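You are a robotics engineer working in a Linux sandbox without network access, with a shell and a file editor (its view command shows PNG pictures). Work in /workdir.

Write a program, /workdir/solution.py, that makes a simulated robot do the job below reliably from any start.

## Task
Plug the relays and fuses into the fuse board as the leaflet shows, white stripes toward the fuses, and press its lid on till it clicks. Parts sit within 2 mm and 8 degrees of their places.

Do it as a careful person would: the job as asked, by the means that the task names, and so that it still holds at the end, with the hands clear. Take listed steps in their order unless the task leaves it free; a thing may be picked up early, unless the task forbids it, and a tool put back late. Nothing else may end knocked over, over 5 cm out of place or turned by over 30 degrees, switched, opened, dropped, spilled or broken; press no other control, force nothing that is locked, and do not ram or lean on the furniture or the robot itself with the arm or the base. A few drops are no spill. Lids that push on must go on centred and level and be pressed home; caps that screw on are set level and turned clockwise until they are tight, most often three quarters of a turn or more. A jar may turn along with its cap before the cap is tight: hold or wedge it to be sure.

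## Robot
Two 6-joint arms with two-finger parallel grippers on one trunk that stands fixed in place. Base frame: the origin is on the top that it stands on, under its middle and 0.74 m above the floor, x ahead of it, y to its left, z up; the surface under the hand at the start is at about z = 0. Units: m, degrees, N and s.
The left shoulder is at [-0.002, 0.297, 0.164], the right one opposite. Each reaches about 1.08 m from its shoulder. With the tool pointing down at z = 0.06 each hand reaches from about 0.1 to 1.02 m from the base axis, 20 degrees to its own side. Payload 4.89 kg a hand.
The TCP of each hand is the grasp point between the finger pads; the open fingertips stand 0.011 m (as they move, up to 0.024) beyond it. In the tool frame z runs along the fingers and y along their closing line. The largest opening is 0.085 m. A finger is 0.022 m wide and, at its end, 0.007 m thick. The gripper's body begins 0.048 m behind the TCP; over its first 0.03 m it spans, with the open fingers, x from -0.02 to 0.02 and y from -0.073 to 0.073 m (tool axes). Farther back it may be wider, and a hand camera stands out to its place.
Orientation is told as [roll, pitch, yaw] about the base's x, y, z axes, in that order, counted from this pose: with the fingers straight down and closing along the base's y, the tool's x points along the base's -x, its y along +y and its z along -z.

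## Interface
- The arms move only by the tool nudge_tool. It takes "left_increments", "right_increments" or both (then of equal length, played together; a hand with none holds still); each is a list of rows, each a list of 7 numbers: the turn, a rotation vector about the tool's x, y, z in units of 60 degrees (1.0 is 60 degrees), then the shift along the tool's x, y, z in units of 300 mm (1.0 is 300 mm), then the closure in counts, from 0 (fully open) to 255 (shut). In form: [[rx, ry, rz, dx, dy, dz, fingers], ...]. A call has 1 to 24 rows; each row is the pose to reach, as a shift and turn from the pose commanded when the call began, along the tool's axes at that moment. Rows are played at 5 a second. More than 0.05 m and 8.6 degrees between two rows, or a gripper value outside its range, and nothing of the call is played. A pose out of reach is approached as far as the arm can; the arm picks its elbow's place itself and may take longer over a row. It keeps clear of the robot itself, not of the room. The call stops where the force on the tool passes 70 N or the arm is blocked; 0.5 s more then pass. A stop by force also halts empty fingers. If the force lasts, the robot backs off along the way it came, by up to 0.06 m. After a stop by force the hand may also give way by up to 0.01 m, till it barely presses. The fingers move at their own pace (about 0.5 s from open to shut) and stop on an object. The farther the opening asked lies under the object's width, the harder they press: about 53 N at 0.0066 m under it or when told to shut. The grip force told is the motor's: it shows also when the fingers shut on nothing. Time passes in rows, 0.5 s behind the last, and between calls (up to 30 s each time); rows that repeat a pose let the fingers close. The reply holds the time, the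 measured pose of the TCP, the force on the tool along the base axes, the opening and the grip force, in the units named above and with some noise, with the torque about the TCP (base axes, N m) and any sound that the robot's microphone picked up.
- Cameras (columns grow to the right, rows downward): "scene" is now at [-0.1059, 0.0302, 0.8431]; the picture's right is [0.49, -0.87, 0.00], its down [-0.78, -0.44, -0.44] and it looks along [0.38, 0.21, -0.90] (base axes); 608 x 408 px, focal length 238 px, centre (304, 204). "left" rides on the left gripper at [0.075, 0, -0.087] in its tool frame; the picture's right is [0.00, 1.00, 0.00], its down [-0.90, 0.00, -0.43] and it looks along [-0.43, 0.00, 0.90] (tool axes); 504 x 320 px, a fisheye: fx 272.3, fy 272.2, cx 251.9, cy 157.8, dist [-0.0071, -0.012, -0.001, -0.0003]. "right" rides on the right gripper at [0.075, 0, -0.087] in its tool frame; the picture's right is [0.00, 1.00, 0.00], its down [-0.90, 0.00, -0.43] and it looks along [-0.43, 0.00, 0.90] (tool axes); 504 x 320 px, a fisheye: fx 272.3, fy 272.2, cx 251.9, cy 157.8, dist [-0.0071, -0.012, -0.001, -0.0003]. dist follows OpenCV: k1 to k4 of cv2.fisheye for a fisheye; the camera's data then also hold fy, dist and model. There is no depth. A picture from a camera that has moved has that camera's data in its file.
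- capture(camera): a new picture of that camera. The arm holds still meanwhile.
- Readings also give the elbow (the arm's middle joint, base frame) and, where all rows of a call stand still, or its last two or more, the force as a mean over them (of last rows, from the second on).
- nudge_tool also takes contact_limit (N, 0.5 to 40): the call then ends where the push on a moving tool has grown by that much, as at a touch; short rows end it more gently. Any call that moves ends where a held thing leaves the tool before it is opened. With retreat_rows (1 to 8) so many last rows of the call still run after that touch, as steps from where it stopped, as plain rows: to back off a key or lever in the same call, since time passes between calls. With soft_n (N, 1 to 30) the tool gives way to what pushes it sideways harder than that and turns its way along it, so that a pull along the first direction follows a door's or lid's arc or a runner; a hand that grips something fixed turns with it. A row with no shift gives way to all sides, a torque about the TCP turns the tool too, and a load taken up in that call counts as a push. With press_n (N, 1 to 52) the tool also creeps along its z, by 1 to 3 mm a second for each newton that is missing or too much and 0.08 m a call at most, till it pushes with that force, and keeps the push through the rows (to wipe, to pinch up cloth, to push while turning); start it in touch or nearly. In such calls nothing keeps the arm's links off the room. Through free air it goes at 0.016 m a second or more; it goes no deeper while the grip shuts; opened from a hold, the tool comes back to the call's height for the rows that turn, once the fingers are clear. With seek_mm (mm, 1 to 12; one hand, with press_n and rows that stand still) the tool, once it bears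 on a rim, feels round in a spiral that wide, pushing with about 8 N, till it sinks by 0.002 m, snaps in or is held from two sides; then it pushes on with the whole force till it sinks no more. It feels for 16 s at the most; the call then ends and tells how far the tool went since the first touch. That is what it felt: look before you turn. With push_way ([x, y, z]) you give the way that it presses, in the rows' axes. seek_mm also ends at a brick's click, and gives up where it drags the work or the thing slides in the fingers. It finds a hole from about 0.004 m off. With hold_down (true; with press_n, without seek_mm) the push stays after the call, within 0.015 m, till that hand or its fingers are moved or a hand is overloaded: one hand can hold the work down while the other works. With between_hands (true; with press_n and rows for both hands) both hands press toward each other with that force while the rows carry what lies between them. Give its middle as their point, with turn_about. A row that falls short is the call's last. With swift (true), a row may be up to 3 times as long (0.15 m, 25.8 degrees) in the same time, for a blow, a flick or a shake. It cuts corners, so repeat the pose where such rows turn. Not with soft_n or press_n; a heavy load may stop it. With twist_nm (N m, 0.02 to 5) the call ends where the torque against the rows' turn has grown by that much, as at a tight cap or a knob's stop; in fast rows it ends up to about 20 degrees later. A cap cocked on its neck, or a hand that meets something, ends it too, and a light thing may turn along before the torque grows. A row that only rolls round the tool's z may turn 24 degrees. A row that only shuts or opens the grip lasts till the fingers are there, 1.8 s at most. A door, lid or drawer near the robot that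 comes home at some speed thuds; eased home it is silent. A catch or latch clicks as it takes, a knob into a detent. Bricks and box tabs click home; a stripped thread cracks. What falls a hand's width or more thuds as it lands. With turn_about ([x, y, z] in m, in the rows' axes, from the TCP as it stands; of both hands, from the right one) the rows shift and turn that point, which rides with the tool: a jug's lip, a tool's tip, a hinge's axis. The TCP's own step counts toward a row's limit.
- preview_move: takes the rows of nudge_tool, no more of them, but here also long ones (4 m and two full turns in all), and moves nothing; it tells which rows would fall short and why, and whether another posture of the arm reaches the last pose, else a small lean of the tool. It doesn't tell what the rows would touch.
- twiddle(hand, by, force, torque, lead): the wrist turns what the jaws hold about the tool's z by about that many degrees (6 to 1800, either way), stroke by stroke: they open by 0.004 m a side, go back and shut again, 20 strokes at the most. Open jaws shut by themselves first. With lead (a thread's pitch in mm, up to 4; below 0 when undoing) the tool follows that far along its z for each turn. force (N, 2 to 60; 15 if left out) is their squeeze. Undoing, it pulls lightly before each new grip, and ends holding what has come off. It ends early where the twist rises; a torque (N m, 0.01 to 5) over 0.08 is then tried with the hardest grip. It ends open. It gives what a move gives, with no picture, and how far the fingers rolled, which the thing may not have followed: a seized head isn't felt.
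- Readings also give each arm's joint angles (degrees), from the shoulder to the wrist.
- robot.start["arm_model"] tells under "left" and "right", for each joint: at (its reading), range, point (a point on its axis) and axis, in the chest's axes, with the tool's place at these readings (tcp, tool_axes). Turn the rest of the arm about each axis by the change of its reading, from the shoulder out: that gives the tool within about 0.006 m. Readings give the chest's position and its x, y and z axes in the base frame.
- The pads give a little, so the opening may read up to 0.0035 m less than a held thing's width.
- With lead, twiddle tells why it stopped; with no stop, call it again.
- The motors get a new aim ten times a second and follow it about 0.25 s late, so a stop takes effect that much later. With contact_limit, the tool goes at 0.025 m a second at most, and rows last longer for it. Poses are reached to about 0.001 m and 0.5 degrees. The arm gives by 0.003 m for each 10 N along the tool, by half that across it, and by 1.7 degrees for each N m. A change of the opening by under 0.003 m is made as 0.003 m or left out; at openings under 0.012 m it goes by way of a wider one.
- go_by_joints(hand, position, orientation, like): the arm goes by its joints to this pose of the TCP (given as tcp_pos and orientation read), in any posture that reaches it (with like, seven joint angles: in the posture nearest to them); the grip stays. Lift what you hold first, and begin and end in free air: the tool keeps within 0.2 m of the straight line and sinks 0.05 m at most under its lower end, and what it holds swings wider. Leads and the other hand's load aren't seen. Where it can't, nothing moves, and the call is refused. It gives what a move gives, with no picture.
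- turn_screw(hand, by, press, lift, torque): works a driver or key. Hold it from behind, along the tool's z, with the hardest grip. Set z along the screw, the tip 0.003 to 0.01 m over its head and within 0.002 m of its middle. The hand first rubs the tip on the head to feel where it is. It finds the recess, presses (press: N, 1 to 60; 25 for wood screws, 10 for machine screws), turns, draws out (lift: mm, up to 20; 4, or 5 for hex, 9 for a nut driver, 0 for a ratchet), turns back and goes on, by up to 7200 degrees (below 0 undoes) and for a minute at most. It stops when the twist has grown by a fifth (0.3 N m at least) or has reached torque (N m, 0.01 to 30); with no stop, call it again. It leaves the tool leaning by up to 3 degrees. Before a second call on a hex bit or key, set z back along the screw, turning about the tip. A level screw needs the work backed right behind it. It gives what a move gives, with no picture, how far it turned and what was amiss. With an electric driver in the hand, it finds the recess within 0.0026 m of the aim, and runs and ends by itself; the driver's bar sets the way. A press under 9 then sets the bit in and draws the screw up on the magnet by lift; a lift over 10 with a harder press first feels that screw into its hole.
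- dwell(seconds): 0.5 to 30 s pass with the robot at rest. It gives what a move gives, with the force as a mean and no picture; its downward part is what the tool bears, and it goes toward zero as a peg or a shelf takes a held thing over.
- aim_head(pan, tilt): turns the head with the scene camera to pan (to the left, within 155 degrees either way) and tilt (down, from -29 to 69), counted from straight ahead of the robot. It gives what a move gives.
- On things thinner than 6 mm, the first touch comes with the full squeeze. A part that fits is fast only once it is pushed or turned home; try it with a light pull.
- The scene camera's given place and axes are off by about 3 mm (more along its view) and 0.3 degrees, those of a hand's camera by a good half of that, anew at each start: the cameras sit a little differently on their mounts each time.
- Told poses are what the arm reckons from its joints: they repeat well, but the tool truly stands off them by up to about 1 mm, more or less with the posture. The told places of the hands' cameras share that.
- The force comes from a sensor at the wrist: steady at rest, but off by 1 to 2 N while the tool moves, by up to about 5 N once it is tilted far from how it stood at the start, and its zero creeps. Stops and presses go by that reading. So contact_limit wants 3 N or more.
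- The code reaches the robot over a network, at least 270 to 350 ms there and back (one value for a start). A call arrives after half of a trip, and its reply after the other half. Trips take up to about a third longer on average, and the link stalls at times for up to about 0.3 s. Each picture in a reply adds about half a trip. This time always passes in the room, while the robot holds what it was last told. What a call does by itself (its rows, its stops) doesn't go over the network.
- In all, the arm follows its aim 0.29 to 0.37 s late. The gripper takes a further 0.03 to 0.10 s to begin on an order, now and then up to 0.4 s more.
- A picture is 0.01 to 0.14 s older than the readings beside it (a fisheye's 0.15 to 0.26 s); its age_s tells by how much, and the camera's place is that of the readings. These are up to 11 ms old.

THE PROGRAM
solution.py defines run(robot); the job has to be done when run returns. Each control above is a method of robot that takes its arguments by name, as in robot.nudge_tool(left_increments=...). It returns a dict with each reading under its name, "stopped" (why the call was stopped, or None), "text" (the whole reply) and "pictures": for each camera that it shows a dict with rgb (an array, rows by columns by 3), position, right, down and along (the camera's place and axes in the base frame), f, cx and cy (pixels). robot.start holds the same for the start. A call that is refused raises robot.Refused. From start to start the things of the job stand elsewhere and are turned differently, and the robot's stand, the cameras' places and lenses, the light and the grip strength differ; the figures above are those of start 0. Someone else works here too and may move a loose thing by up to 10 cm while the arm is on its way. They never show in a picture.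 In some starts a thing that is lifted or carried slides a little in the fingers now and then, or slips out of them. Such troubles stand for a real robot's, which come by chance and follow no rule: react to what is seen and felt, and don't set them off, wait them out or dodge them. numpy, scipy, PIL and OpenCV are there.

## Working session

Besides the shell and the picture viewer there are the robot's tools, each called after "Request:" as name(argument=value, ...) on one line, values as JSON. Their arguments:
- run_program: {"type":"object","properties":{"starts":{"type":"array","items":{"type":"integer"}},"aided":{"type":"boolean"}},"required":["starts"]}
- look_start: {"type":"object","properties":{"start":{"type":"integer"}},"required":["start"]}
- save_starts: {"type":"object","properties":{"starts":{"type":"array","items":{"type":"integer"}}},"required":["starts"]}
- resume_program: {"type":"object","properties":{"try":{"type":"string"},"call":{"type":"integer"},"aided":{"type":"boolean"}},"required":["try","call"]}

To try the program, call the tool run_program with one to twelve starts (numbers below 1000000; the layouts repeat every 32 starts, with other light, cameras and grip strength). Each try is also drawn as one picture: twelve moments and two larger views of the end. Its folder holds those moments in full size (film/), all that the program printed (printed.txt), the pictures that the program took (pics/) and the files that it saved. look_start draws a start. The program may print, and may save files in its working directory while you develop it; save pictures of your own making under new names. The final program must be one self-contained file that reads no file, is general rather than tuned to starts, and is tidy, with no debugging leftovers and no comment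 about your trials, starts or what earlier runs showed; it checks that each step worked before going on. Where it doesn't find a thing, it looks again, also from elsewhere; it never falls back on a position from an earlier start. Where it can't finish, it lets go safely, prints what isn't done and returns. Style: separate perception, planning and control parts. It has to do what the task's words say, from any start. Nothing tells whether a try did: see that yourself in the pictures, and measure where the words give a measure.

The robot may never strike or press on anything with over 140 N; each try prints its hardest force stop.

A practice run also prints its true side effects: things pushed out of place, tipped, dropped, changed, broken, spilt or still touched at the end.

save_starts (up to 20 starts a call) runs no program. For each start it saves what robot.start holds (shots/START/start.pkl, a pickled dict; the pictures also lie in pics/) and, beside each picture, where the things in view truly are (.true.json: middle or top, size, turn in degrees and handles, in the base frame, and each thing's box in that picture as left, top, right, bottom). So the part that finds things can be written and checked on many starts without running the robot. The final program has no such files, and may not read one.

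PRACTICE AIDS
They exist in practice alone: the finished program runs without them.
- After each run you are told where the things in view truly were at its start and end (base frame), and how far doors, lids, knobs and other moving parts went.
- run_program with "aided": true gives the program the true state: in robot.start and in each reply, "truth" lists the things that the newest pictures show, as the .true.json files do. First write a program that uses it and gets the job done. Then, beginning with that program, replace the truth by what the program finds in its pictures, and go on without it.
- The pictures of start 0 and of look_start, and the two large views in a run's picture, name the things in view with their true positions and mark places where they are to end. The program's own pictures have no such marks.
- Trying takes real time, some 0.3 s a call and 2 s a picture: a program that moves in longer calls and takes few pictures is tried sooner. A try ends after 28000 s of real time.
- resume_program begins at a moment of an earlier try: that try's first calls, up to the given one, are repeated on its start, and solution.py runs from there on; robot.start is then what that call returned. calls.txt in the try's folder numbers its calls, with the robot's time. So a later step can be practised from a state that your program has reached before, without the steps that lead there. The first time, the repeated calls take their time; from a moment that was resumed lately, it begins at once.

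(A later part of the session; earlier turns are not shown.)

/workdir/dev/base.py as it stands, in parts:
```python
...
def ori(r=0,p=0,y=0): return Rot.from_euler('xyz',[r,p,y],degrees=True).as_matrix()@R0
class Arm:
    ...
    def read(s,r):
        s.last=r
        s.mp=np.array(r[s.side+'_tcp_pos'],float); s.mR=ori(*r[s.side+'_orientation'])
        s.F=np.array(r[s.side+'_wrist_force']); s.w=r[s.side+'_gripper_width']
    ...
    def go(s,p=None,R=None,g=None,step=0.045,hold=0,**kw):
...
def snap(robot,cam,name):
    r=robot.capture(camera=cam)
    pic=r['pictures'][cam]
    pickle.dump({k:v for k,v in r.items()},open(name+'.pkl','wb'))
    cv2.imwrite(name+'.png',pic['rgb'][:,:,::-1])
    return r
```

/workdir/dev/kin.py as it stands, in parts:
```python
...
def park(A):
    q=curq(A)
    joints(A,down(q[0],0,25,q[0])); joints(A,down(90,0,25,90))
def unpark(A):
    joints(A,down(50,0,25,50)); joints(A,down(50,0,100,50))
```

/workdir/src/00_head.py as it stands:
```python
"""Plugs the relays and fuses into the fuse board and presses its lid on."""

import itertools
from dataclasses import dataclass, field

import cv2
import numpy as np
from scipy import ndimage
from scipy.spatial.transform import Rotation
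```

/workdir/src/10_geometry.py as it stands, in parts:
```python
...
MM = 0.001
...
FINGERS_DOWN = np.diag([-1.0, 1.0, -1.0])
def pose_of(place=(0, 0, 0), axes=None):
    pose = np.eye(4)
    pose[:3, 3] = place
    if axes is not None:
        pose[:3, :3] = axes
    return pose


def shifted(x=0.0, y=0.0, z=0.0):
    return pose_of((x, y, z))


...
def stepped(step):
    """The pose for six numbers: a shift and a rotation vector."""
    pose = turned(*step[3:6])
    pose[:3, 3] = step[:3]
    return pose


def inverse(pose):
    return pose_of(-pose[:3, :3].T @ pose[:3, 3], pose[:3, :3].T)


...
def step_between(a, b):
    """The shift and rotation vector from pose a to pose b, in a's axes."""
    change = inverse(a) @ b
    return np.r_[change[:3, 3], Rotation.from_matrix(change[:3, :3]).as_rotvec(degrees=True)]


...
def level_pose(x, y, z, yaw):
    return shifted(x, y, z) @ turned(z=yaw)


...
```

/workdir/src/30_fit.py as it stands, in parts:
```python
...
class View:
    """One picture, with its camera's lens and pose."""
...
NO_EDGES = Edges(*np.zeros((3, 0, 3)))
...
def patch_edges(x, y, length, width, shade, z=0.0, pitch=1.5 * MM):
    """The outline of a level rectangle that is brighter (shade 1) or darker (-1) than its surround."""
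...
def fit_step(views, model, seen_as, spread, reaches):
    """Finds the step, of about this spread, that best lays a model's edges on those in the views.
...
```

View /workdir/tmp/a.png

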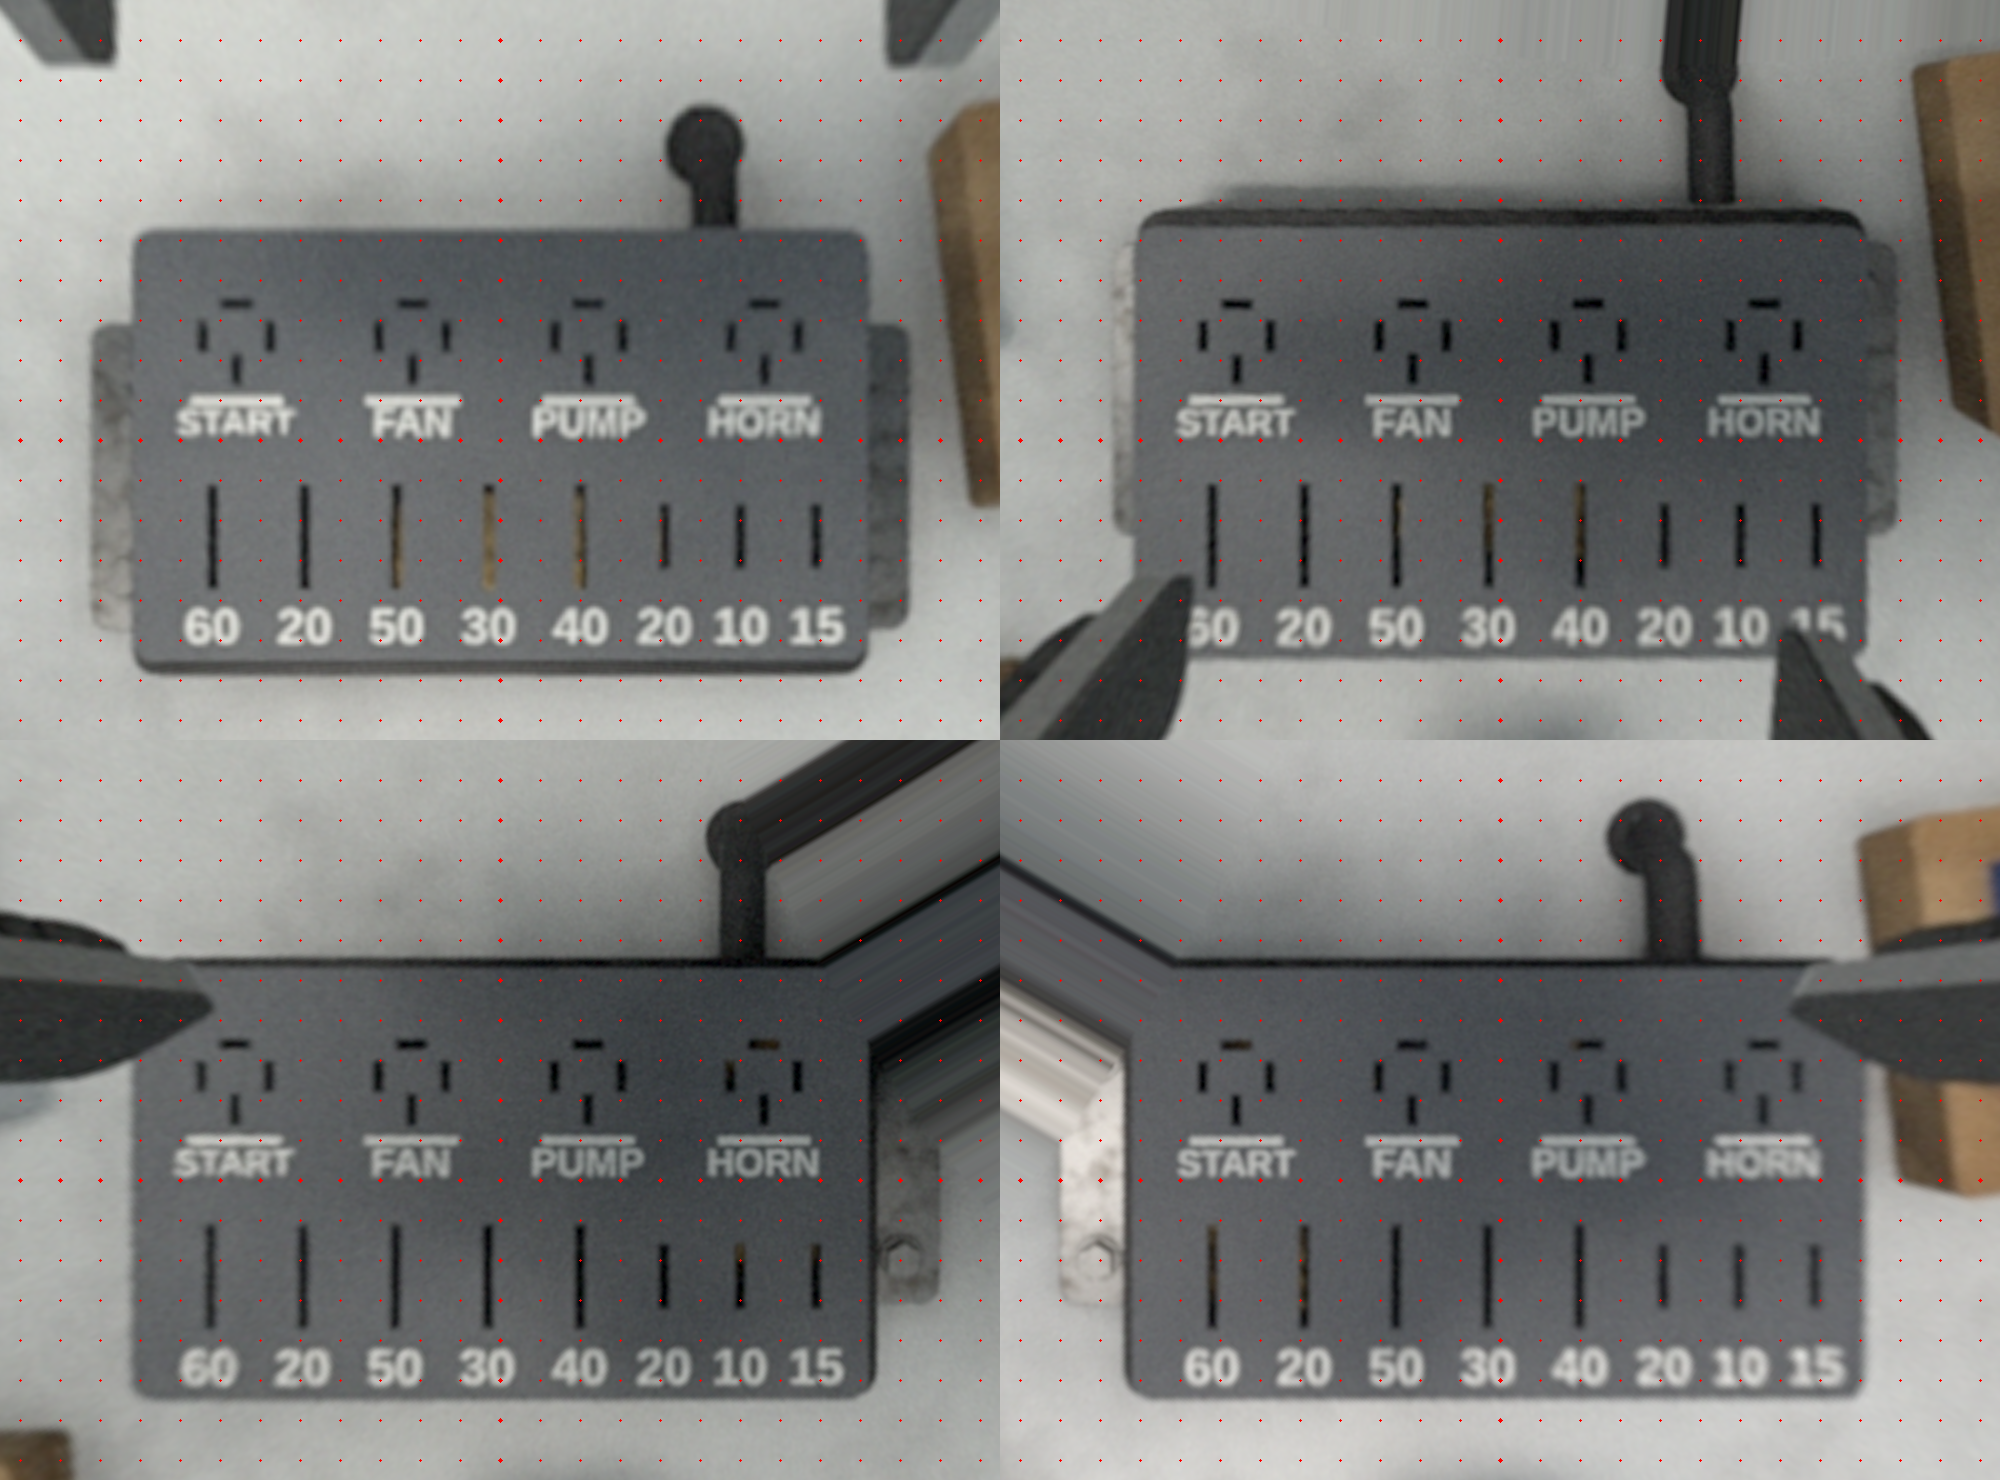

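View /workdir/tmp/b.png

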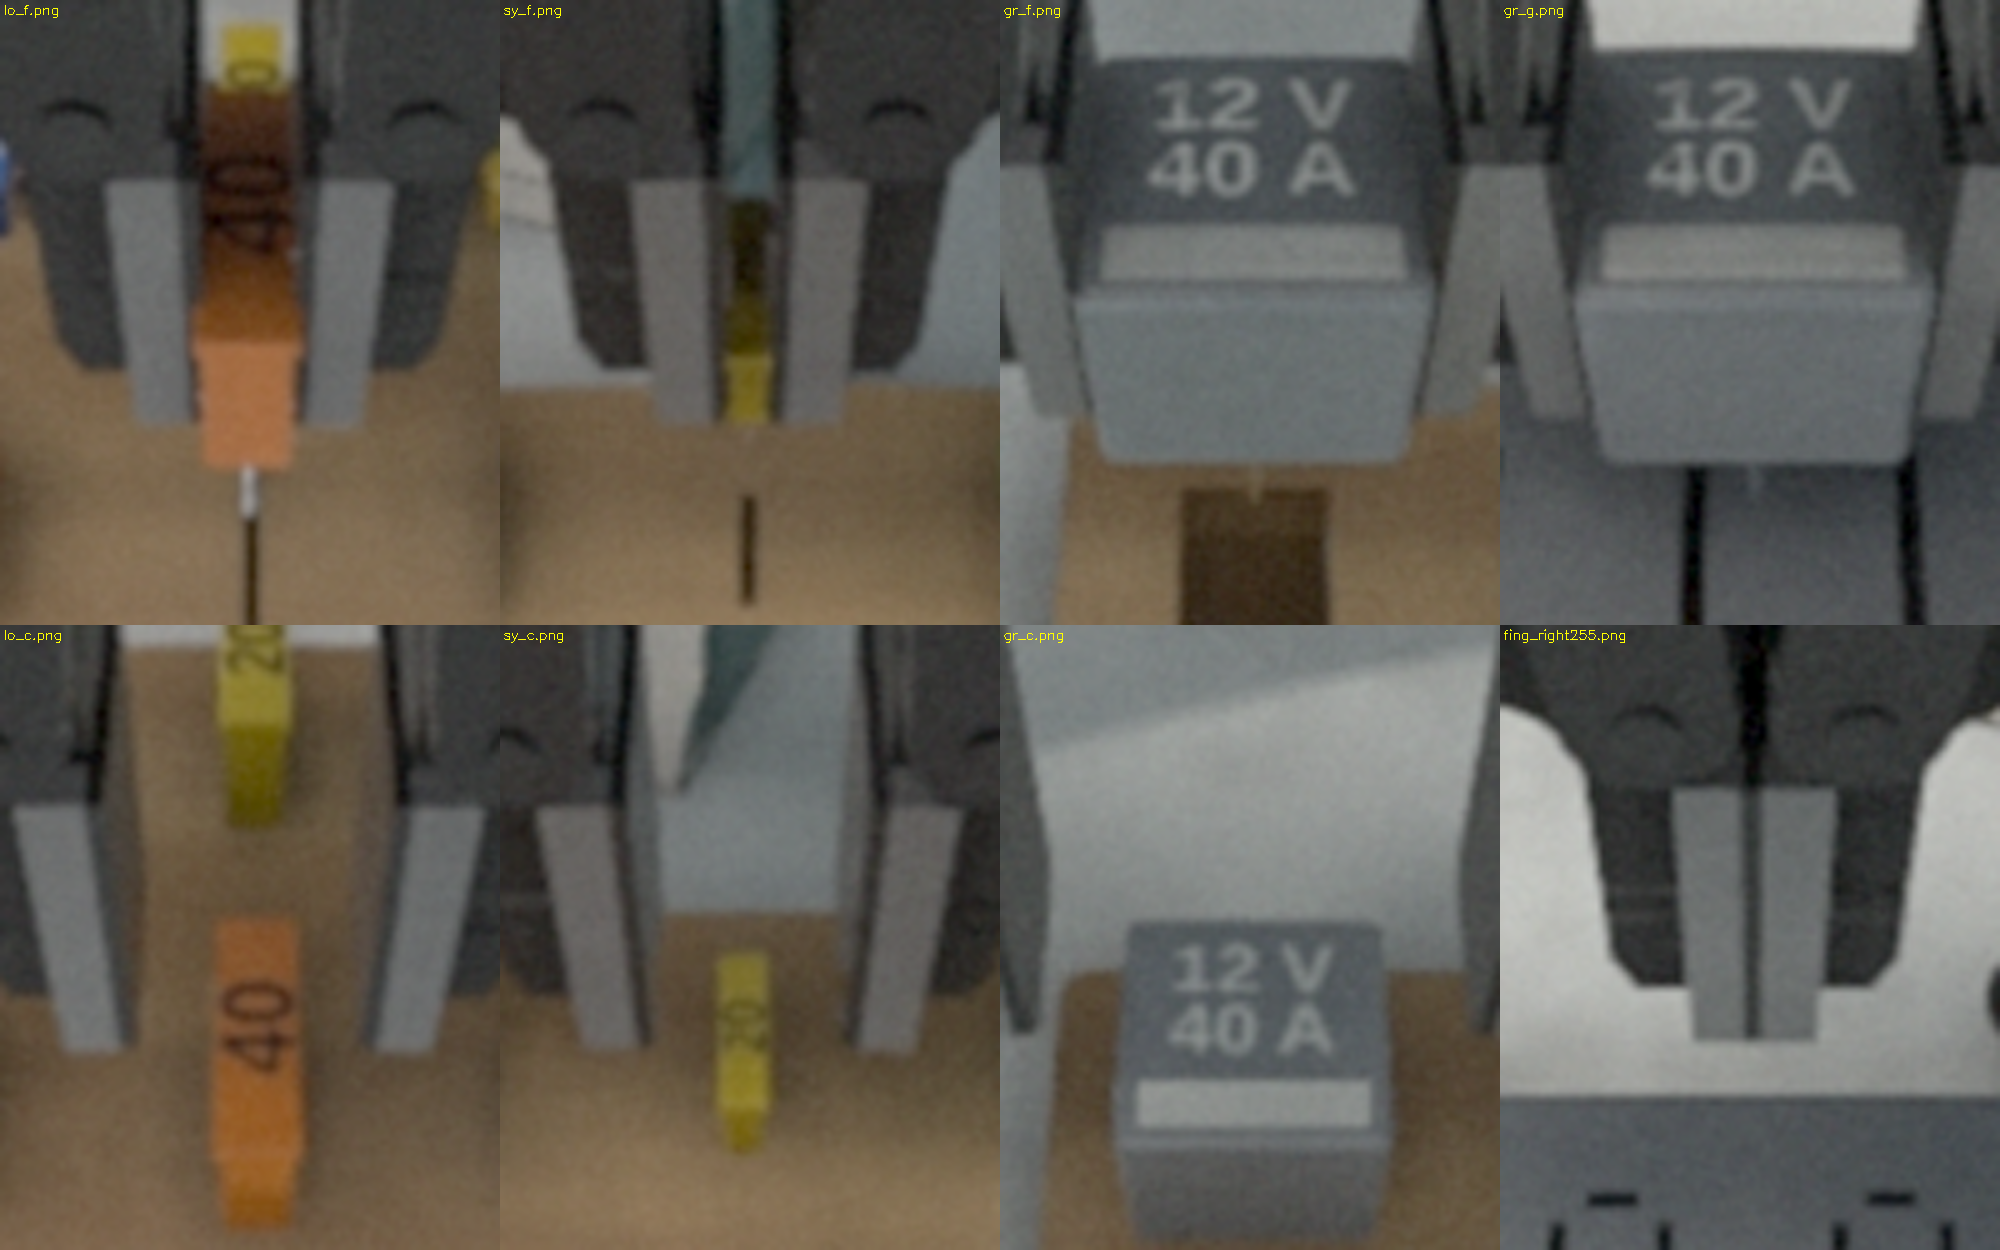

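```bash
cd /workdir; cat > dev/e5.py <<'E'
import pickle
def rd(r,side):
    return pose_of(r[side+'_tcp_pos'],Rotation.from_euler('xyz',r[side+'_orientation'],degrees=True).as_matrix()@FINGERS_DOWN)
def P4(A): return pose_of(A.mp,A.mR)
def go4(A,T,**kw): return A.go(T[:3,3],T[:3,:3],**kw)
def W(w): return float(np.clip((0.085-w)/0.085*255,0,255))
def say(r,side,tag=''):
    t=r['text'].split('\n'); i=[k for k,l in enumerate(t) if l.startswith('head pan')]
    print(tag,r.get('time'),r.get(side+'_tcp_pos'),r.get(side+'_orientation'),'F',r.get(side+'_wrist_force'),'w',r.get(side+'_gripper_width'),r.get(side+'_finger_force'),'|',' / '.join(t[i[0]+1:] if i else t)[:200])
def settle(A,T,tag=''):
    go4(A,T,hold=2)
    for k in range(4):
        e=step_between(P4(A),T); print('   settle',tag,(e*[1e3,1e3,1e3,1,1,1]).round(2))
        if np.abs(e[:2]).max()<0.00015 and np.abs(e[3:]).max()<0.25: break
        go4(A,pose_of(A.p,A.R)@stepped(e*0.8),hold=2)
def look(A,name):
    A.go(hold=1); r=snap(A.robot,A.side,name); A.read(r); return r
DOWN=pose_of(axes=FINGERS_DOWN)
def features():
    F=[]
    for y in (66,22,-22,-66):
        F+=[(34,y,2.3,7.8,-1),(26,y+8.4,7.8,2.3,-1),(26,y-8.4,7.8,2.3,-1),(17.7,y,7.8,2.3,-1),(10.15,y,2.3,23.5,1)]
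    F+=[(-24.1,y,25.9,2.3,-1) for y in (72,49,26,3,-20)]+[(-24.1,y,16.1,2.3,-1) for y in (-41,-60,-79)]
    return sum((patch_edges(x*MM,y*MM,l*MM,w*MM,s) for x,y,l,w,s in F),NO_EDGES)
def calib(A,s):
    ALL=features(); P0=level_pose(0.1815,0,0.04,0); V=[]
    for i,(y,z) in enumerate(((0,0.12),(-s*90,0.12),(s*90,0.14),(s*90,0.09))):
        go4(A,level_pose(0.19,0,z,y)@DOWN,g=0); V.append(View(look(A,'cal_%s%d'%(A.side,i))['pictures'][A.side]))
    seen=lambda s:[inverse(v.told@stepped(s[6:]))@P0@stepped(s[:6]) for v in V]
    f=fit_step(V,lambda e:ALL,seen,[.005,.005,1e-5,.3,.3,2,.002,.002,.002,.3,.3,.3],(8,6,4,3,2,1.5))
    print('joint',(f.step*np.tile([1e3,1e3,1e3,1,1,1],2)).round(2),f.support)
    A.fix=stepped(f.step[6:]); A.board=P0@stepped(f.step[:6])
def plug(A,s,t,name,sx,sy,body,pin,span,deep):
    c=np.array(t['centre']); top=0.018+body; yaw=t['yaw']+90+s*90
    G=level_pose(c[0],c[1],top-deep+0.023,yaw)@DOWN
    go4(A,shifted(z=0.13-G[2,3])@G,g=W(span+0.014))
    go4(A,shifted(z=0.035)@G@shifted(-0.05)); look(A,name+'_a')
    go4(A,shifted(z=0.02)@G); settle(A,G); look(A,name+'_b')
    say(A.go(g=255,hold=4),A.side,'grip'); look(A,name+'_c')
    held=inverse(P4(A))@level_pose(c[0],c[1],0.018,t['yaw']+90); held[1,3]=0
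    A.go(A.p+[0,0,0.015],step=0.005); A.go(A.p+[0,0,0.06]); look(A,name+'_d')
    T=A.board@shifted(sx*MM,sy*MM)@inverse(held)
    go4(A,shifted(z=0.06)@T); settle(A,shifted(z=pin+0.002)@T); look(A,name+'_e')
    for k in range(int(pin/0.002)+8):
        r=A.go(A.p-[0,0,0.002],hold=2); say(r,A.side,'cmd %.1f act %.1f'%((A.p[2]-T[2,3])*1e3,(A.mp[2]-T[2,3])*1e3))
        if A.F[2]>48: break
    look(A,name+'_f')
    for k in range(8):
        r=A.go(A.p+[0,0,0.002],hold=2); say(r,A.side,'cmd %.1f act %.1f'%((A.p[2]-T[2,3])*1e3,(A.mp[2]-T[2,3])*1e3))
        if A.F[2]<-3: break
    A.go(A.p-[0,0,0.001],hold=2)
    say(A.go(g=W(span+0.006),hold=3),A.side,'open')
    A.go(A.p+[0,0,0.03],step=0.01); r=look(A,name+'_g'); print([(q['name'],q['centre'],q['yaw'],q['tilt']) for q in r['truth'] if q['name']==t['name']])
    A.go(A.p+[0,0,0.03])
def run(robot):
    L=Arm(robot,'left'); Rr=Arm(robot,'right')
    robot.aim_head(pan=0,tilt=69)
    L.go(L.p*[1,1,0]+[0,0,0.42]); Rr.go(Rr.p*[1,1,0]+[0,0,0.42])
    park(L); park(Rr)
    T=snap(robot,'scene','parked')['truth']; T={t['name']:t for t in T}
    unpark(Rr); calib(Rr,1)
    plug(Rr,1,T['grey relay'],'grey',26,22,0.026,0.011,0.028,0.016)
    plug(Rr,1,T['black relay'],'black',26,66,0.026,0.011,0.028,0.016)
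    Rr.go([0.25,0.03,0.28],ori()); park(Rr); unpark(L); calib(L,-1)
    plug(L,-1,T['large yellow fuse'],'ly',-24.1,49,0.0216,0.0127,0.029,0.015)
    plug(L,-1,T['small red fuse'],'sr',-24.1,-60,0.012,0.0065,0.019,0.009)
E
cat src/00_head.py src/10_geometry.py src/30_fit.py dev/base.py dev/kin.py dev/e5.py > solution.py
```

```text
(no output)
```

Request:
run_program(starts=[1], aided=true)

```text
start 1: the program crashed; ended at 28 s after 13 calls; force stops 0; side effects: none; picture: runs/010_start1/film.png
truly, at the start (base frame, m): large blue fuse middle [0.207, -0.232, 0.022], turned -83.0 degrees; large yellow fuse middle [0.262, -0.187, 0.022], turned -83.0 degrees; large red fuse middle [0.198, -0.157, 0.022], turned -83.0 degrees; large green fuse middle [0.271, -0.262, 0.022], turned -83.0 degrees; large orange fuse middle [0.202, -0.194, 0.022], turned -83.0 degrees; small yellow fuse middle [0.267, -0.225, 0.021], turned -83.0 degrees; small red fuse middle [0.212, -0.27, 0.021], turned -83.0 degrees; small blue fuse middle [0.257, -0.149, 0.021], turned -83.0 degrees; black relay middle [0.01, 0.169, 0.026], turned -87.0 degrees; grey relay middle [0.067, 0.232, 0.026], turned -87.0 degrees; green relay middle [0.007, 0.229, 0.026], turned -87.0 degrees; black relay middle [0.07, 0.172, 0.026], turned -87.0 degrees; clear lid middle [0.212, 0.261, 0.032], turned -68.0 degrees; fuse board leaflet middle [0.463, -0.025, 0.133], turned -103.0 degrees; fuse block middle [0.235, -0.209, 0.009], turned -83.0 degrees
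truly, at the end (base frame, m): large blue fuse middle [0.207, -0.232, 0.022], turned -83.0 degrees; large yellow fuse middle [0.262, -0.187, 0.022], turned -83.0 degrees; large red fuse middle [0.198, -0.157, 0.022], turned -83.0 degrees; large green fuse middle [0.271, -0.262, 0.022], turned -83.0 degrees; large orange fuse middle [0.202, -0.194, 0.022], turned -83.0 degrees; small yellow fuse middle [0.267, -0.225, 0.021], turned -83.0 degrees; small red fuse middle [0.212, -0.27, 0.021], turned -83.0 degrees; small blue fuse middle [0.257, -0.149, 0.021], turned -83.0 degrees; black relay middle [0.01, 0.169, 0.026], turned -87.0 degrees; grey relay middle [0.067, 0.232, 0.026], turned -87.0 degrees; green relay middle [0.007, 0.229, 0.026], turned -87.0 degrees; black relay middle [0.07, 0.172, 0.026], turned -87.0 degrees; clear lid middle [0.212, 0.261, 0.032], turned -68.0 degrees; fuse block middle [0.235, -0.209, 0.009], turned -83.0 degrees; fuse board leaflet middle [0.463, -0.025, 0.133], turned -103.0 degrees; relay block middle [0.039, 0.2, 0.009], turned -87.0 degrees
7.9 left [0.2729, 0.2134, 0.7023] [-0.1, -0.2, 0.0] F [-0.1, 0.0, 0.5] w 0.0853 0.1 q [17.3, -0.4, 0.0, 25.5, 25.3, 90.0, 17.3] | 
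11.0 left [-0.0745, 0.1542, 0.7025] [0.0, -0.2, 0.0] F [0.0, 0.2, -0.2] w 0.0853 0.0 q [90.3, 0.1, 0.0, 24.8, 25.0, 90.2, 90.3] | 
14.2 right [0.3475, -0.3446, 0.7024] [0.1, -0.1, 0.0] F [0.3, -0.3, 0.1] w 0.0853 0.0 q [-12.2, -0.2, 0.0, 25.2, 25.2, 89.9, -12.2] | 
17.9 right [-0.0748, -0.1544, 0.7019] [0.0, -0.2, 0.0] F [-0.4, 0.0, -0.1] w 0.0853 0.0 q [90.3, 0.0, 0.0, 25.1, 25.1, 90.2, 90.4] | 
20.6 right [0.128, -0.1303, 0.7021] [0.1, 0.2, 0.0] F [-0.4, -0.1, 0.0] w 0.0853 0.2 q [49.8, 0.0, 0.0, 25.0, 24.9, 89.8, 49.8] | 
24.3 right [0.2695, 0.0383, 0.2789] [0.0, 0.1, 0.0] F [0.1, -0.3, 0.4] w 0.0853 0.1 q [50.0, 0.0, 0.0, 100.0, 100.0, 89.9, 50.0] | 
Traceback (most recent call last):
  File "solution.py", line 418, in run
    unpark(Rr); calib(Rr,1)
                ~~~~~^^^^^^
  File "solution.py", line 385, in calib
    go4(A,level_pose(0.19,0,z,y)@DOWN,g=0); V.append(View(look(A,'cal_%s%d'%(A.side,i))['pictures'][A.side]))
                                                          ~~~~^^^^^^^^^^^^^^^^^^^^^^^^^
  File "solution.py", line 374, in look
    A.go(hold=1); r=snap(A.robot,A.side,name); A.read(r); return r
                                               ~~~~~~^^^
  File "solution.py", line 278, in read
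    s.mp=np.array(r[s.side+'_tcp_pos'],float); s.mR=ori(*r[s.side+'_orientation'])
                  ~^^^^^^^^^^^^^^^^^^^
KeyError: 'right_tcp_pos'
```

```bash
cd /workdir; sed -i 's/A.go(hold=1); r=snap(A.robot,A.side,name); A.read(r); return r/q=A.go(hold=1); r=snap(A.robot,A.side,name); pickle.dump(dict(q,pictures=r["pictures"]),open(name+".pkl","wb")); return r/' dev/e5.py; cat src/00_head.py src/10_geometry.py src/30_fit.py dev/base.py dev/kin.py dev/e5.py > solution.py
```

```text
(no output)
```

Request:
run_program(starts=[1], aided=true)

```text
start 1: the program ran to its end; ended at 379 s after 253 calls; force stops 0; side effects: none; picture: runs/011_start1/film.png
truly, at the start (base frame, m): large blue fuse middle [0.207, -0.232, 0.022], turned -83.0 degrees; large yellow fuse middle [0.262, -0.187, 0.022], turned -83.0 degrees; large red fuse middle [0.198, -0.157, 0.022], turned -83.0 degrees; large green fuse middle [0.271, -0.262, 0.022], turned -83.0 degrees; large orange fuse middle [0.202, -0.194, 0.022], turned -83.0 degrees; small yellow fuse middle [0.267, -0.225, 0.021], turned -83.0 degrees; small red fuse middle [0.212, -0.27, 0.021], turned -83.0 degrees; small blue fuse middle [0.257, -0.149, 0.021], turned -83.0 degrees; black relay middle [0.01, 0.169, 0.026], turned -87.0 degrees; grey relay middle [0.067, 0.232, 0.026], turned -87.0 degrees; green relay middle [0.007, 0.229, 0.026], turned -87.0 degrees; black relay middle [0.07, 0.172, 0.026], turned -87.0 degrees; clear lid middle [0.212, 0.261, 0.032], turned -68.0 degrees; fuse board leaflet middle [0.463, -0.025, 0.133], turned -103.0 degrees; fuse block middle [0.235, -0.209, 0.009], turned -83.0 degrees
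truly, at the end (base frame, m): large blue fuse middle [0.207, -0.232, 0.022], turned -83.0 degrees; large yellow fuse middle [0.157, 0.049, 0.045], turned -90.0 degrees; large red fuse middle [0.197, -0.157, 0.022], turned -83.0 degrees; large green fuse middle [0.271, -0.262, 0.022], turned -83.0 degrees; large orange fuse middle [0.202, -0.194, 0.022], turned -83.0 degrees; small red fuse middle [0.157, -0.06, 0.043], turned -90.0 degrees; black relay middle [0.01, 0.169, 0.026], turned -87.0 degrees; grey relay middle [0.207, 0.022, 0.048], turned -90.0 degrees; green relay middle [0.007, 0.229, 0.026], turned -87.0 degrees; black relay middle [0.207, 0.066, 0.048], turned -90.0 degrees; clear lid middle [0.212, 0.261, 0.032], turned -68.0 degrees; fuse block middle [0.234, -0.21, 0.009], turned -83.0 degrees; fuse board leaflet middle [0.463, -0.025, 0.133], turned -103.0 degrees; relay block middle [0.039, 0.2, 0.009], turned -87.0 degrees
settle  [-0.64 -0.44 -1.44  0.01 -0.28  0.15]
   settle  [-0.64  0.56 -0.94  0.01 -0.48  0.15]
   settle  [ 0.35 -0.44  0.17  0.01  0.02  0.15]
   settle  [ 0.25 -0.24  0.07  0.01  0.43 -0.24]
cmd 8.2 act 7.0 340.9 [0.1566, -0.0594, 0.0729] [0.1, 0.4, -90.3] F [-0.4, 0.8, 1.1] w 0.0192 59.7 | 
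cmd 6.2 act 5.8 342.4 [0.1565, -0.0597, 0.0717] [0.1, 0.4, -90.3] F [-0.5, 1.4, 3.2] w 0.0192 59.7 | 
cmd 4.2 act 5.0 343.9 [0.1568, -0.0596, 0.0709] [0.1, 0.4, -90.3] F [-1.2, 2.0, 6.2] w 0.0192 59.5 | 
cmd 2.2 act 4.2 345.4 [0.1568, -0.0594, 0.0701] [0.1, 0.2, -90.3] F [-1.2, -0.5, 7.7] w 0.0192 59.3 | 
cmd 0.2 act 2.8 347.0 [0.157, -0.0599, 0.0687] [0.1, 0.4, -90.3] F [-2.0, 2.8, 10.3] w 0.0192 59.7 | 
cmd -1.8 act 0.2 348.5 [0.157, -0.0598, 0.0661] [0.1, 0.2, -90.3] F [-1.4, -1.4, 10.0] w 0.0192 59.6 | heard: snap
cmd -3.8 act 0.1 350.1 [0.1571, -0.0598, 0.066] [0.0, 0.2, -90.3] F [-1.8, -0.7, 12.6] w 0.0192 59.9 | 
cmd -5.8 act -0.0 351.6 [0.1571, -0.0598, 0.0659] [0.0, 0.2, -90.3] F [-3.1, 0.7, 18.6] w 0.0192 59.7 | 
cmd -7.8 act -0.0 353.1 [0.1571, -0.0599, 0.0659] [0.0, 0.3, -90.3] F [-3.2, 2.0, 23.8] w 0.0192 60.0 | 
cmd -9.8 act -0.0 354.7 [0.1571, -0.0599, 0.0659] [0.0, 0.3, -90.3] F [-3.9, 3.7, 28.9] w 0.0192 59.5 | 
FELL SHORT [ 0.15690925 -0.05970794  0.05414395] [ 0.1571 -0.0599  0.0659] , tilt: [0.1, 68.9]
cmd -0.0 act -0.0 356.2 [0.1571, -0.0599, 0.0659] [0.0, 0.3, -90.3] F [-4.5, 5.3, 34.2] w 0.0192 59.2 | 
cmd 2.0 act -0.0 359.5 [0.1571, -0.0599, 0.0659] [0.1, 0.3, -90.3] F [-3.8, 3.7, 29.0] w 0.0192 59.7 | 
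cmd 4.0 act -0.0 361.1 [0.1571, -0.0599, 0.0659] [0.1, 0.3, -90.3] F [-3.3, 2.3, 23.8] w 0.0192 59.5 | 
cmd 6.0 act -0.0 362.6 [0.1571, -0.0599, 0.0659] [0.1, 0.3, -90.3] F [-3.0, 0.9, 18.4] w 0.0192 60.4 | 
cmd 8.0 act -0.0 364.1 [0.1571, -0.0599, 0.0659] [0.1, 0.3, -90.3] F [-2.1, -0.4, 13.0] w 0.0192 59.7 | 
FELL SHORT [ 0.1571 -0.0599  0.0759] [ 0.1571 -0.0599  0.0659] , tilt: [0.1, 68.9]
cmd -0.0 act -0.0 365.6 [0.1571, -0.0599, 0.0659] [0.1, 0.2, -90.3] F [-1.5, -2.0, 7.5] w 0.0192 59.7 | 
cmd 2.0 act -0.0 367.2 [0.1571, -0.0598, 0.0659] [0.1, 0.2, -90.3] F [-0.8, -3.2, 2.5] w 0.0192 59.6 | 
cmd 4.0 act -0.0 368.7 [0.1571, -0.0598, 0.0659] [0.1, 0.2, -90.2] F [-0.1, -4.8, -2.8] w 0.0192 59.8 | 
cmd 6.0 act -0.0 370.2 [0.1571, -0.0599, 0.0659] [0.1, 0.3, -90.2] F [0.7, -3.4, -7.6] w 0.0192 60.0 | 
open 374.1 [0.1571, -0.0598, 0.0659] [0.1, 0.1, -90.2] F [-0.8, 0.6, 0.0] w 0.0248 0.1 | 
[('small red fuse', [0.157, -0.06, 0.043], -90.0, 1)]
```

```bash
cd /workdir/runs/011_start1; grep -v "^[0-9.]* \(left\|right\)" printed.txt | sed 's/ w 0.0[0-9]* [0-9.]* |/ /' | awk '/^cmd/{n++; if($7=="")print; else print; next}{print}' | cut -c1-130 | head -128
```

```text
joint [-0.89 -0.64  0.    0.21 -0.03 -0.12  0.08 -1.17  2.87  0.06  0.25  0.11] 0.9680343511450382
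   settle  [-0.29 -0.22  0.6   0.1  -0.1  -0.1 ]
   settle  [ 0.38  0.42 -0.1   0.1   0.   -0.1 ]
   settle  [ 0.38  0.42 -0.1   0.1  -0.1  -0.1 ]
   settle  [-0.38 -0.42 -0.2  -0.4  -0.1   0.4 ]
grip 62.7 [0.0666, 0.2315, 0.0509] [0.1, -0.5, 92.9] F [0.2, 0.1, 0.9]  
   settle  [-0.11  0.01  0.51 -0.17 -0.11  0.02]
cmd 11.0 act 11.3 76.3 [0.2066, 0.0204, 0.0843] [-0.1, -0.6, 89.8] F [0.3, 0.3, 0.6]  
cmd 9.0 act 9.3 77.9 [0.2067, 0.0217, 0.0823] [-0.1, -0.8, 89.8] F [0.5, 3.3, 1.3]  
cmd 7.0 act 8.6 79.4 [0.2067, 0.0215, 0.0816] [-0.1, -0.9, 89.8] F [0.5, 3.9, 3.9]  
cmd 5.0 act 7.8 80.9 [0.2068, 0.0217, 0.0808] [-0.1, -0.9, 89.8] F [0.5, 2.7, 6.6]  
cmd 3.0 act 6.3 82.5 [0.2068, 0.0215, 0.0793] [-0.1, -0.9, 89.8] F [-0.2, 2.4, 9.3]  
cmd 1.0 act 5.8 84.0 [0.2068, 0.0216, 0.0788] [-0.1, -0.8, 89.8] F [-0.9, 1.2, 12.5]  
cmd -1.0 act 5.5 85.5 [0.2067, 0.0216, 0.0785] [0.0, -0.8, 89.8] F [-1.5, 0.3, 16.4]  
cmd -3.0 act 4.4 87.1 [0.2068, 0.0218, 0.0774] [0.0, -0.8, 89.8] F [-1.8, -0.5, 19.3]  
cmd -5.0 act 4.4 88.6 [0.2069, 0.0219, 0.0774] [0.0, -0.8, 89.8] F [-2.7, -1.6, 25.0]  
cmd -7.0 act 1.4 90.1 [0.2068, 0.0217, 0.0744] [0.0, -0.8, 89.8] F [-3.0, -1.4, 21.8]  heard: snap
cmd -9.0 act 0.1 91.7 [0.2066, 0.0218, 0.0731] [0.0, -0.7, 89.8] F [-3.2, -2.1, 24.5]  
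FELL SHORT [0.20669064 0.02071123 0.06198895] [0.2066 0.0219 0.073 ] , tilt: [0.1, 68.9]
cmd 0.0 act 0.0 93.2 [0.2066, 0.0219, 0.073] [0.1, -0.7, 89.8] F [-3.4, -3.0, 29.8]  
cmd -2.0 act 0.0 94.8 [0.2066, 0.022, 0.073] [0.1, -0.5, 89.8] F [-4.8, -4.1, 35.8]  
cmd 0.0 act -0.2 98.1 [0.2066, 0.0219, 0.0728] [0.0, -0.8, 89.8] F [-6.3, -6.0, 33.0]  
cmd 2.0 act -0.3 99.6 [0.2066, 0.0219, 0.0727] [-0.1, -0.8, 89.8] F [-3.4, -4.7, 26.1]  
cmd 4.0 act -0.3 101.1 [0.2066, 0.0219, 0.0727] [-0.1, -0.8, 89.8] F [-4.0, -3.0, 20.6]  
cmd 6.0 act -0.3 102.7 [0.2066, 0.0219, 0.0727] [-0.1, -0.8, 89.8] F [-2.5, -1.6, 15.0]  
cmd 8.0 act -0.3 104.2 [0.2066, 0.0219, 0.0727] [0.0, -0.8, 89.8] F [-1.9, 4.0, 5.7]  
FELL SHORT [0.2066 0.0219 0.083 ] [0.2066 0.0219 0.0727] , tilt: [0.1, 68.9]
cmd -0.3 act -0.3 105.7 [0.2066, 0.0219, 0.0727] [0.0, -0.8, 89.8] F [-0.6, 3.7, 2.1]  
cmd 1.7 act -0.3 107.3 [0.2066, 0.0218, 0.0727] [0.0, -0.8, 89.8] F [0.0, 4.8, -3.3]  
open 111.2 [0.2066, 0.0218, 0.0727] [-0.1, -0.8, 89.8] F [-0.6, 0.2, 0.2]  
[('grey relay', [0.207, 0.022, 0.048], -90.0, 0)]
   settle  [-1.21  0.14 -0.9   0.2   0.   -0.1 ]
   settle  [-0.2  -0.01  0.3   0.2   0.   -0.1 ]
   settle  [ 0.4   0.02  0.2  -0.3  -0.   -0.1 ]
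   settle  [0.4  0.02 0.1  0.   0.   0.3 ]
grip 133.8 [0.0698, 0.1714, 0.0512] [0.0, 0.0, 92.9] F [-0.2, -0.2, 0.6]  
   settle  [-0.8   0.18 -0.64  0.03  0.09  0.02]
   settle  [-0.8   0.18 -0.54  0.03  0.09  0.02]
   settle  [0.2  0.18 0.55 0.03 0.09 0.02]
   settle  [ 0.3   0.18  0.45  0.03 -0.41  0.02]
cmd 11.1 act 10.2 153.2 [0.2068, 0.0649, 0.0836] [0.0, -0.3, 89.8] F [0.2, -0.3, -0.1]  
cmd 9.1 act 9.4 154.7 [0.2068, 0.0652, 0.0828] [0.0, -0.5, 89.8] F [-0.7, 2.5, 0.6]  
cmd 7.1 act 8.5 156.2 [0.2068, 0.0654, 0.0819] [0.0, -0.4, 89.8] F [-0.8, 1.0, 4.6]  
cmd 5.1 act 7.4 157.8 [0.2066, 0.0651, 0.0808] [0.0, -0.6, 89.8] F [-1.7, 1.8, 8.4]  
cmd 3.1 act 6.4 159.3 [0.2068, 0.065, 0.0798] [0.0, -0.6, 89.8] F [-1.7, 1.7, 8.9]  
cmd 1.1 act 6.3 160.8 [0.2068, 0.065, 0.0797] [0.0, -0.6, 89.8] F [-2.4, 0.8, 13.1]  
cmd -0.9 act 5.1 162.3 [0.2068, 0.0654, 0.0785] [0.0, -0.5, 89.8] F [-2.4, -0.3, 16.6]  
cmd -2.9 act 4.4 163.9 [0.2069, 0.0653, 0.0778] [0.1, -0.5, 89.8] F [-3.1, -1.2, 19.7]  
cmd -4.9 act 4.3 165.4 [0.2069, 0.0653, 0.0777] [0.1, -0.5, 89.8] F [-3.6, -2.6, 26.2]  
cmd -6.9 act 1.6 167.0 [0.2068, 0.0653, 0.075] [0.1, -0.5, 89.8] F [-4.1, -2.4, 23.7]  
cmd -8.9 act -0.2 168.5 [0.2068, 0.0652, 0.0732] [0.0, -0.5, 89.8] F [-3.8, -2.4, 22.8]  heard: snap
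FELL SHORT [0.20616123 0.06548176 0.06259791] [0.2068 0.0653 0.0732] , tilt: [0.1, 68.9]
cmd -0.2 act -0.2 170.0 [0.2068, 0.0653, 0.0732] [0.0, -0.4, 89.8] F [-4.5, -3.2, 28.1]  
cmd -2.2 act -0.2 171.6 [0.2068, 0.0653, 0.0732] [0.0, -0.3, 89.8] F [-5.6, -4.4, 33.4]  
cmd -0.2 act -0.3 174.9 [0.2068, 0.0654, 0.0731] [0.0, -0.2, 89.8] F [-4.7, -2.6, 28.5]  
cmd 1.8 act -0.3 176.4 [0.2068, 0.0655, 0.0731] [0.0, -0.1, 89.8] F [-3.8, -1.5, 23.3]  
cmd 3.8 act -0.3 177.9 [0.2068, 0.0655, 0.0731] [0.0, -0.1, 89.8] F [-3.2, -0.1, 18.0]  
cmd 5.8 act -0.3 179.5 [0.2068, 0.0654, 0.0731] [0.0, -0.2, 89.8] F [-2.4, 0.8, 13.1]  
cmd 7.8 act -0.3 181.0 [0.2068, 0.0654, 0.0731] [0.0, -0.2, 89.8] F [-1.6, 1.8, 7.7]  
FELL SHORT [0.2068 0.0653 0.0832] [0.2068 0.0654 0.0731] , tilt: [0.1, 68.9]
cmd -0.3 act -0.3 182.5 [0.2068, 0.0654, 0.0731] [0.0, -0.2, 89.8] F [-0.7, 3.4, 2.6]  
cmd 1.7 act -0.3 184.1 [0.2068, 0.0653, 0.0731] [0.0, -0.3, 89.8] F [0.0, 4.7, -2.6]  
cmd 3.7 act -0.2 185.6 [0.2068, 0.0653, 0.0732] [0.0, -0.4, 89.8] F [0.5, 6.2, -7.7]  
open 189.5 [0.2068, 0.0653, 0.0731] [0.0, -0.4, 89.8] F [0.4, 0.1, 0.7]  
[('black relay', [0.01, 0.169, 0.026], -87.0, 0), ('black relay', [0.207, 0.066, 0.048], -90.0, 0)]
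joint [ 0.06  0.8   0.    0.12 -0.09 -0.05  0.8  -1.98 -0.73 -0.33 -0.24 -0.14] 0.8411259541984732
   settle  [ 0.09  0.11  0.3  -0.2   0.1  -0.3 ]
   settle  [ 0.09  0.11  0.3  -0.2   0.1   0.2 ]
grip 242.6 [0.2619, -0.1872, 0.048] [0.1, -0.2, -82.8] F [-0.4, 0.7, 2.7]  
   settle  [-0.32  0.4  -0.07  0.21  0.12  0.16]
   settle  [ 0.48  0.01 -0.27 -0.29  0.12  0.16]
   settle  [ 0.48 -0.09 -0.17  0.11 -0.27 -0.25]
   settle  [-0.32 -0.3   0.63  0.11 -0.27 -0.25]
cmd 12.6 act 13.2 262.3 [0.1575, 0.0498, 0.0833] [0.3, -0.3, -89.6] F [-0.4, 0.4, 0.3]  
cmd 10.6 act 11.5 263.9 [0.1575, 0.0496, 0.0816] [0.3, -0.4, -89.6] F [-0.3, -1.0, 2.6]  
cmd 8.6 act 9.7 265.4 [0.1575, 0.049, 0.0798] [0.2, -0.5, -89.6] F [-1.4, -1.0, 5.0]  
cmd 6.6 act 9.0 266.9 [0.1574, 0.0491, 0.0791] [0.2, -0.6, -89.6] F [-1.4, -1.6, 5.8]  
cmd 4.6 act 6.4 268.5 [0.1573, 0.0491, 0.0765] [0.2, -0.3, -89.7] F [-1.5, 0.5, 5.7]  
cmd 2.6 act 5.8 270.0 [0.1572, 0.049, 0.0759] [0.2, -0.5, -89.7] F [-1.6, -0.3, 9.6]  
cmd 0.6 act 5.1 271.6 [0.1573, 0.0488, 0.0752] [0.2, -0.5, -89.7] F [-2.1, 0.2, 12.9]  
cmd -1.4 act 4.6 273.1 [0.1575, 0.0489, 0.0747] [0.2, -0.5, -89.7] F [-2.8, 1.1, 17.3]  
cmd -3.4 act 3.5 274.6 [0.1574, 0.0488, 0.0736] [0.2, -0.4, -89.7] F [-3.0, 1.7, 21.7]  
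cmd -5.4 act -0.2 276.1 [0.1574, 0.0489, 0.0699] [0.2, -0.5, -89.7] F [-1.9, 0.1, 14.8]  heard: snap
cmd -7.4 act -0.2 277.7 [0.1575, 0.0488, 0.0699] [0.1, -0.4, -89.7] F [-2.4, 0.9, 19.9]  
cmd -9.4 act -0.2 279.2 [0.1575, 0.0488, 0.0699] [0.1, -0.4, -89.8] F [-3.8, 1.9, 25.4]  
FELL SHORT [0.15742593 0.04982825 0.05867705] [0.1575 0.0488 0.0699] , tilt: [0.1, 68.9]
cmd -0.2 act -0.2 280.7 [0.1575, 0.0488, 0.0699] [0.1, -0.4, -89.8] F [-4.6, 3.2, 31.2]  
cmd -2.2 act -0.2 282.3 [0.1575, 0.0487, 0.0699] [0.1, -0.3, -89.8] F [-5.8, 4.3, 36.6]  
cmd -0.2 act -0.3 285.6 [0.1575, 0.0487, 0.0698] [0.1, -0.4, -89.8] F [-4.7, 4.1, 31.7]  
cmd 1.8 act -0.3 287.1 [0.1575, 0.0487, 0.0698] [0.1, -0.4, -89.8] F [-3.4, 2.3, 25.7]  
cmd 3.8 act -0.3 288.7 [0.1575, 0.0488, 0.0698] [0.1, -0.4, -89.8] F [-3.4, 0.7, 20.1]  
cmd 5.8 act -0.3 290.2 [0.1575, 0.0488, 0.0698] [0.1, -0.5, -89.8] F [-2.0, -0.2, 13.7]  
cmd 7.8 act -0.3 291.7 [0.1575, 0.0488, 0.0698] [0.1, -0.6, -89.8] F [-0.9, -1.8, 8.3]  
FELL SHORT [0.1575 0.0488 0.0799] [0.1575 0.0489 0.0699] , tilt: [0.1, 68.9]
cmd -0.2 act -0.2 293.3 [0.1575, 0.0489, 0.0699] [0.1, -0.6, -89.8] F [0.1, -2.6, 2.5]  
cmd 1.8 act -0.2 294.8 [0.1575, 0.0489, 0.0699] [0.1, -0.7, -89.8] F [0.9, -4.6, -3.5]  
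open 298.3 [0.1574, 0.0498, 0.07] [0.1, -0.4, -89.8] F [-0.3, 0.9, -0.1]  
[('large yellow fuse', [0.157, 0.049, 0.045], -90.0, 0)]
   settle  [-0.98 -0.93 -2.7  -0.   -0.2   0.1 ]
   settle  [-0.15  0.38 -0.6  -0.   -0.2   0.1 ]
   settle  [ 0.25 -0.37  0.   -0.   -0.2   0.1 ]
   settle  [ 0.15 -0.38 -0.    0.    0.3  -0.  ]
grip 321.3 [0.2113, -0.27, 0.0441] [0.0, 0.2, -83.0] F [-0.1, 1.2, 0.4]  
   settle  [-0.64 -0.44 -1.44  0.01 -0.28  0.15]
   settle  [-0.64  0.56 -0.94  0.01 -0.48  0.15]
   settle  [ 0.35 -0.44  0.17  0.01  0.02  0.15]
   settle  [ 0.25 -0.24  0.07  0.01  0.43 -0.24]
cmd 8.2 act 7.0 340.9 [0.1566, -0.0594, 0.0729] [0.1, 0.4, -90.3] F [-0.4, 0.8, 1.1]  
cmd 6.2 act 5.8 342.4 [0.1565, -0.0597, 0.0717] [0.1, 0.4, -90.3] F [-0.5, 1.4, 3.2]  
cmd 4.2 act 5.0 343.9 [0.1568, -0.0596, 0.0709] [0.1, 0.4, -90.3] F [-1.2, 2.0, 6.2]  
cmd 2.2 act 4.2 345.4 [0.1568, -0.0594, 0.0701] [0.1, 0.2, -90.3] F [-1.2, -0.5, 7.7]  
cmd 0.2 act 2.8 347.0 [0.157, -0.0599, 0.0687] [0.1, 0.4, -90.3] F [-2.0, 2.8, 10.3]  
cmd -1.8 act 0.2 348.5 [0.157, -0.0598, 0.0661] [0.1, 0.2, -90.3] F [-1.4, -1.4, 10.0]  heard: snap
cmd -3.8 act 0.1 350.1 [0.1571, -0.0598, 0.066] [0.0, 0.2, -90.3] F [-1.8, -0.7, 12.6]  
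cmd -5.8 act -0.0 351.6 [0.1571, -0.0598, 0.0659] [0.0, 0.2, -90.3] F [-3.1, 0.7, 18.6]  
cmd -7.8 act -0.0 353.1 [0.1571, -0.0599, 0.0659] [0.0, 0.3, -90.3] F [-3.2, 2.0, 23.8]  
cmd -9.8 act -0.0 354.7 [0.1571, -0.0599, 0.0659] [0.0, 0.3, -90.3] F [-3.9, 3.7, 28.9]  
FELL SHORT [ 0.15690925 -0.05970794  0.05414395] [ 0.1571 -0.0599  0.0659] , tilt: [0.1, 68.9]
cmd -0.0 act -0.0 356.2 [0.1571, -0.0599, 0.0659] [0.0, 0.3, -90.3] F [-4.5, 5.3, 34.2]  
cmd 2.0 act -0.0 359.5 [0.1571, -0.0599, 0.0659] [0.1, 0.3, -90.3] F [-3.8, 3.7, 29.0]  
cmd 4.0 act -0.0 361.1 [0.1571, -0.0599, 0.0659] [0.1, 0.3, -90.3] F [-3.3, 2.3, 23.8]  
cmd 6.0 act -0.0 362.6 [0.1571, -0.0599, 0.0659] [0.1, 0.3, -90.3] F [-3.0, 0.9, 18.4]  
cmd 8.0 act -0.0 364.1 [0.1571, -0.0599, 0.0659] [0.1, 0.3, -90.3] F [-2.1, -0.4, 13.0]  
FELL SHORT [ 0.1571 -0.0599  0.0759] [ 0.1571 -0.0599  0.0659] , tilt: [0.1, 68.9]
cmd -0.0 act -0.0 365.6 [0.1571, -0.0599, 0.0659] [0.1, 0.2, -90.3] F [-1.5, -2.0, 7.5]  
cmd 2.0 act -0.0 367.2 [0.1571, -0.0598, 0.0659] [0.1, 0.2, -90.3] F [-0.8, -3.2, 2.5]  
cmd 4.0 act -0.0 368.7 [0.1571, -0.0598, 0.0659] [0.1, 0.2, -90.2] F [-0.1, -4.8, -2.8]  
cmd 6.0 act -0.0 370.2 [0.1571, -0.0599, 0.0659] [0.1, 0.3, -90.2] F [0.7, -3.4, -7.6]  
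```

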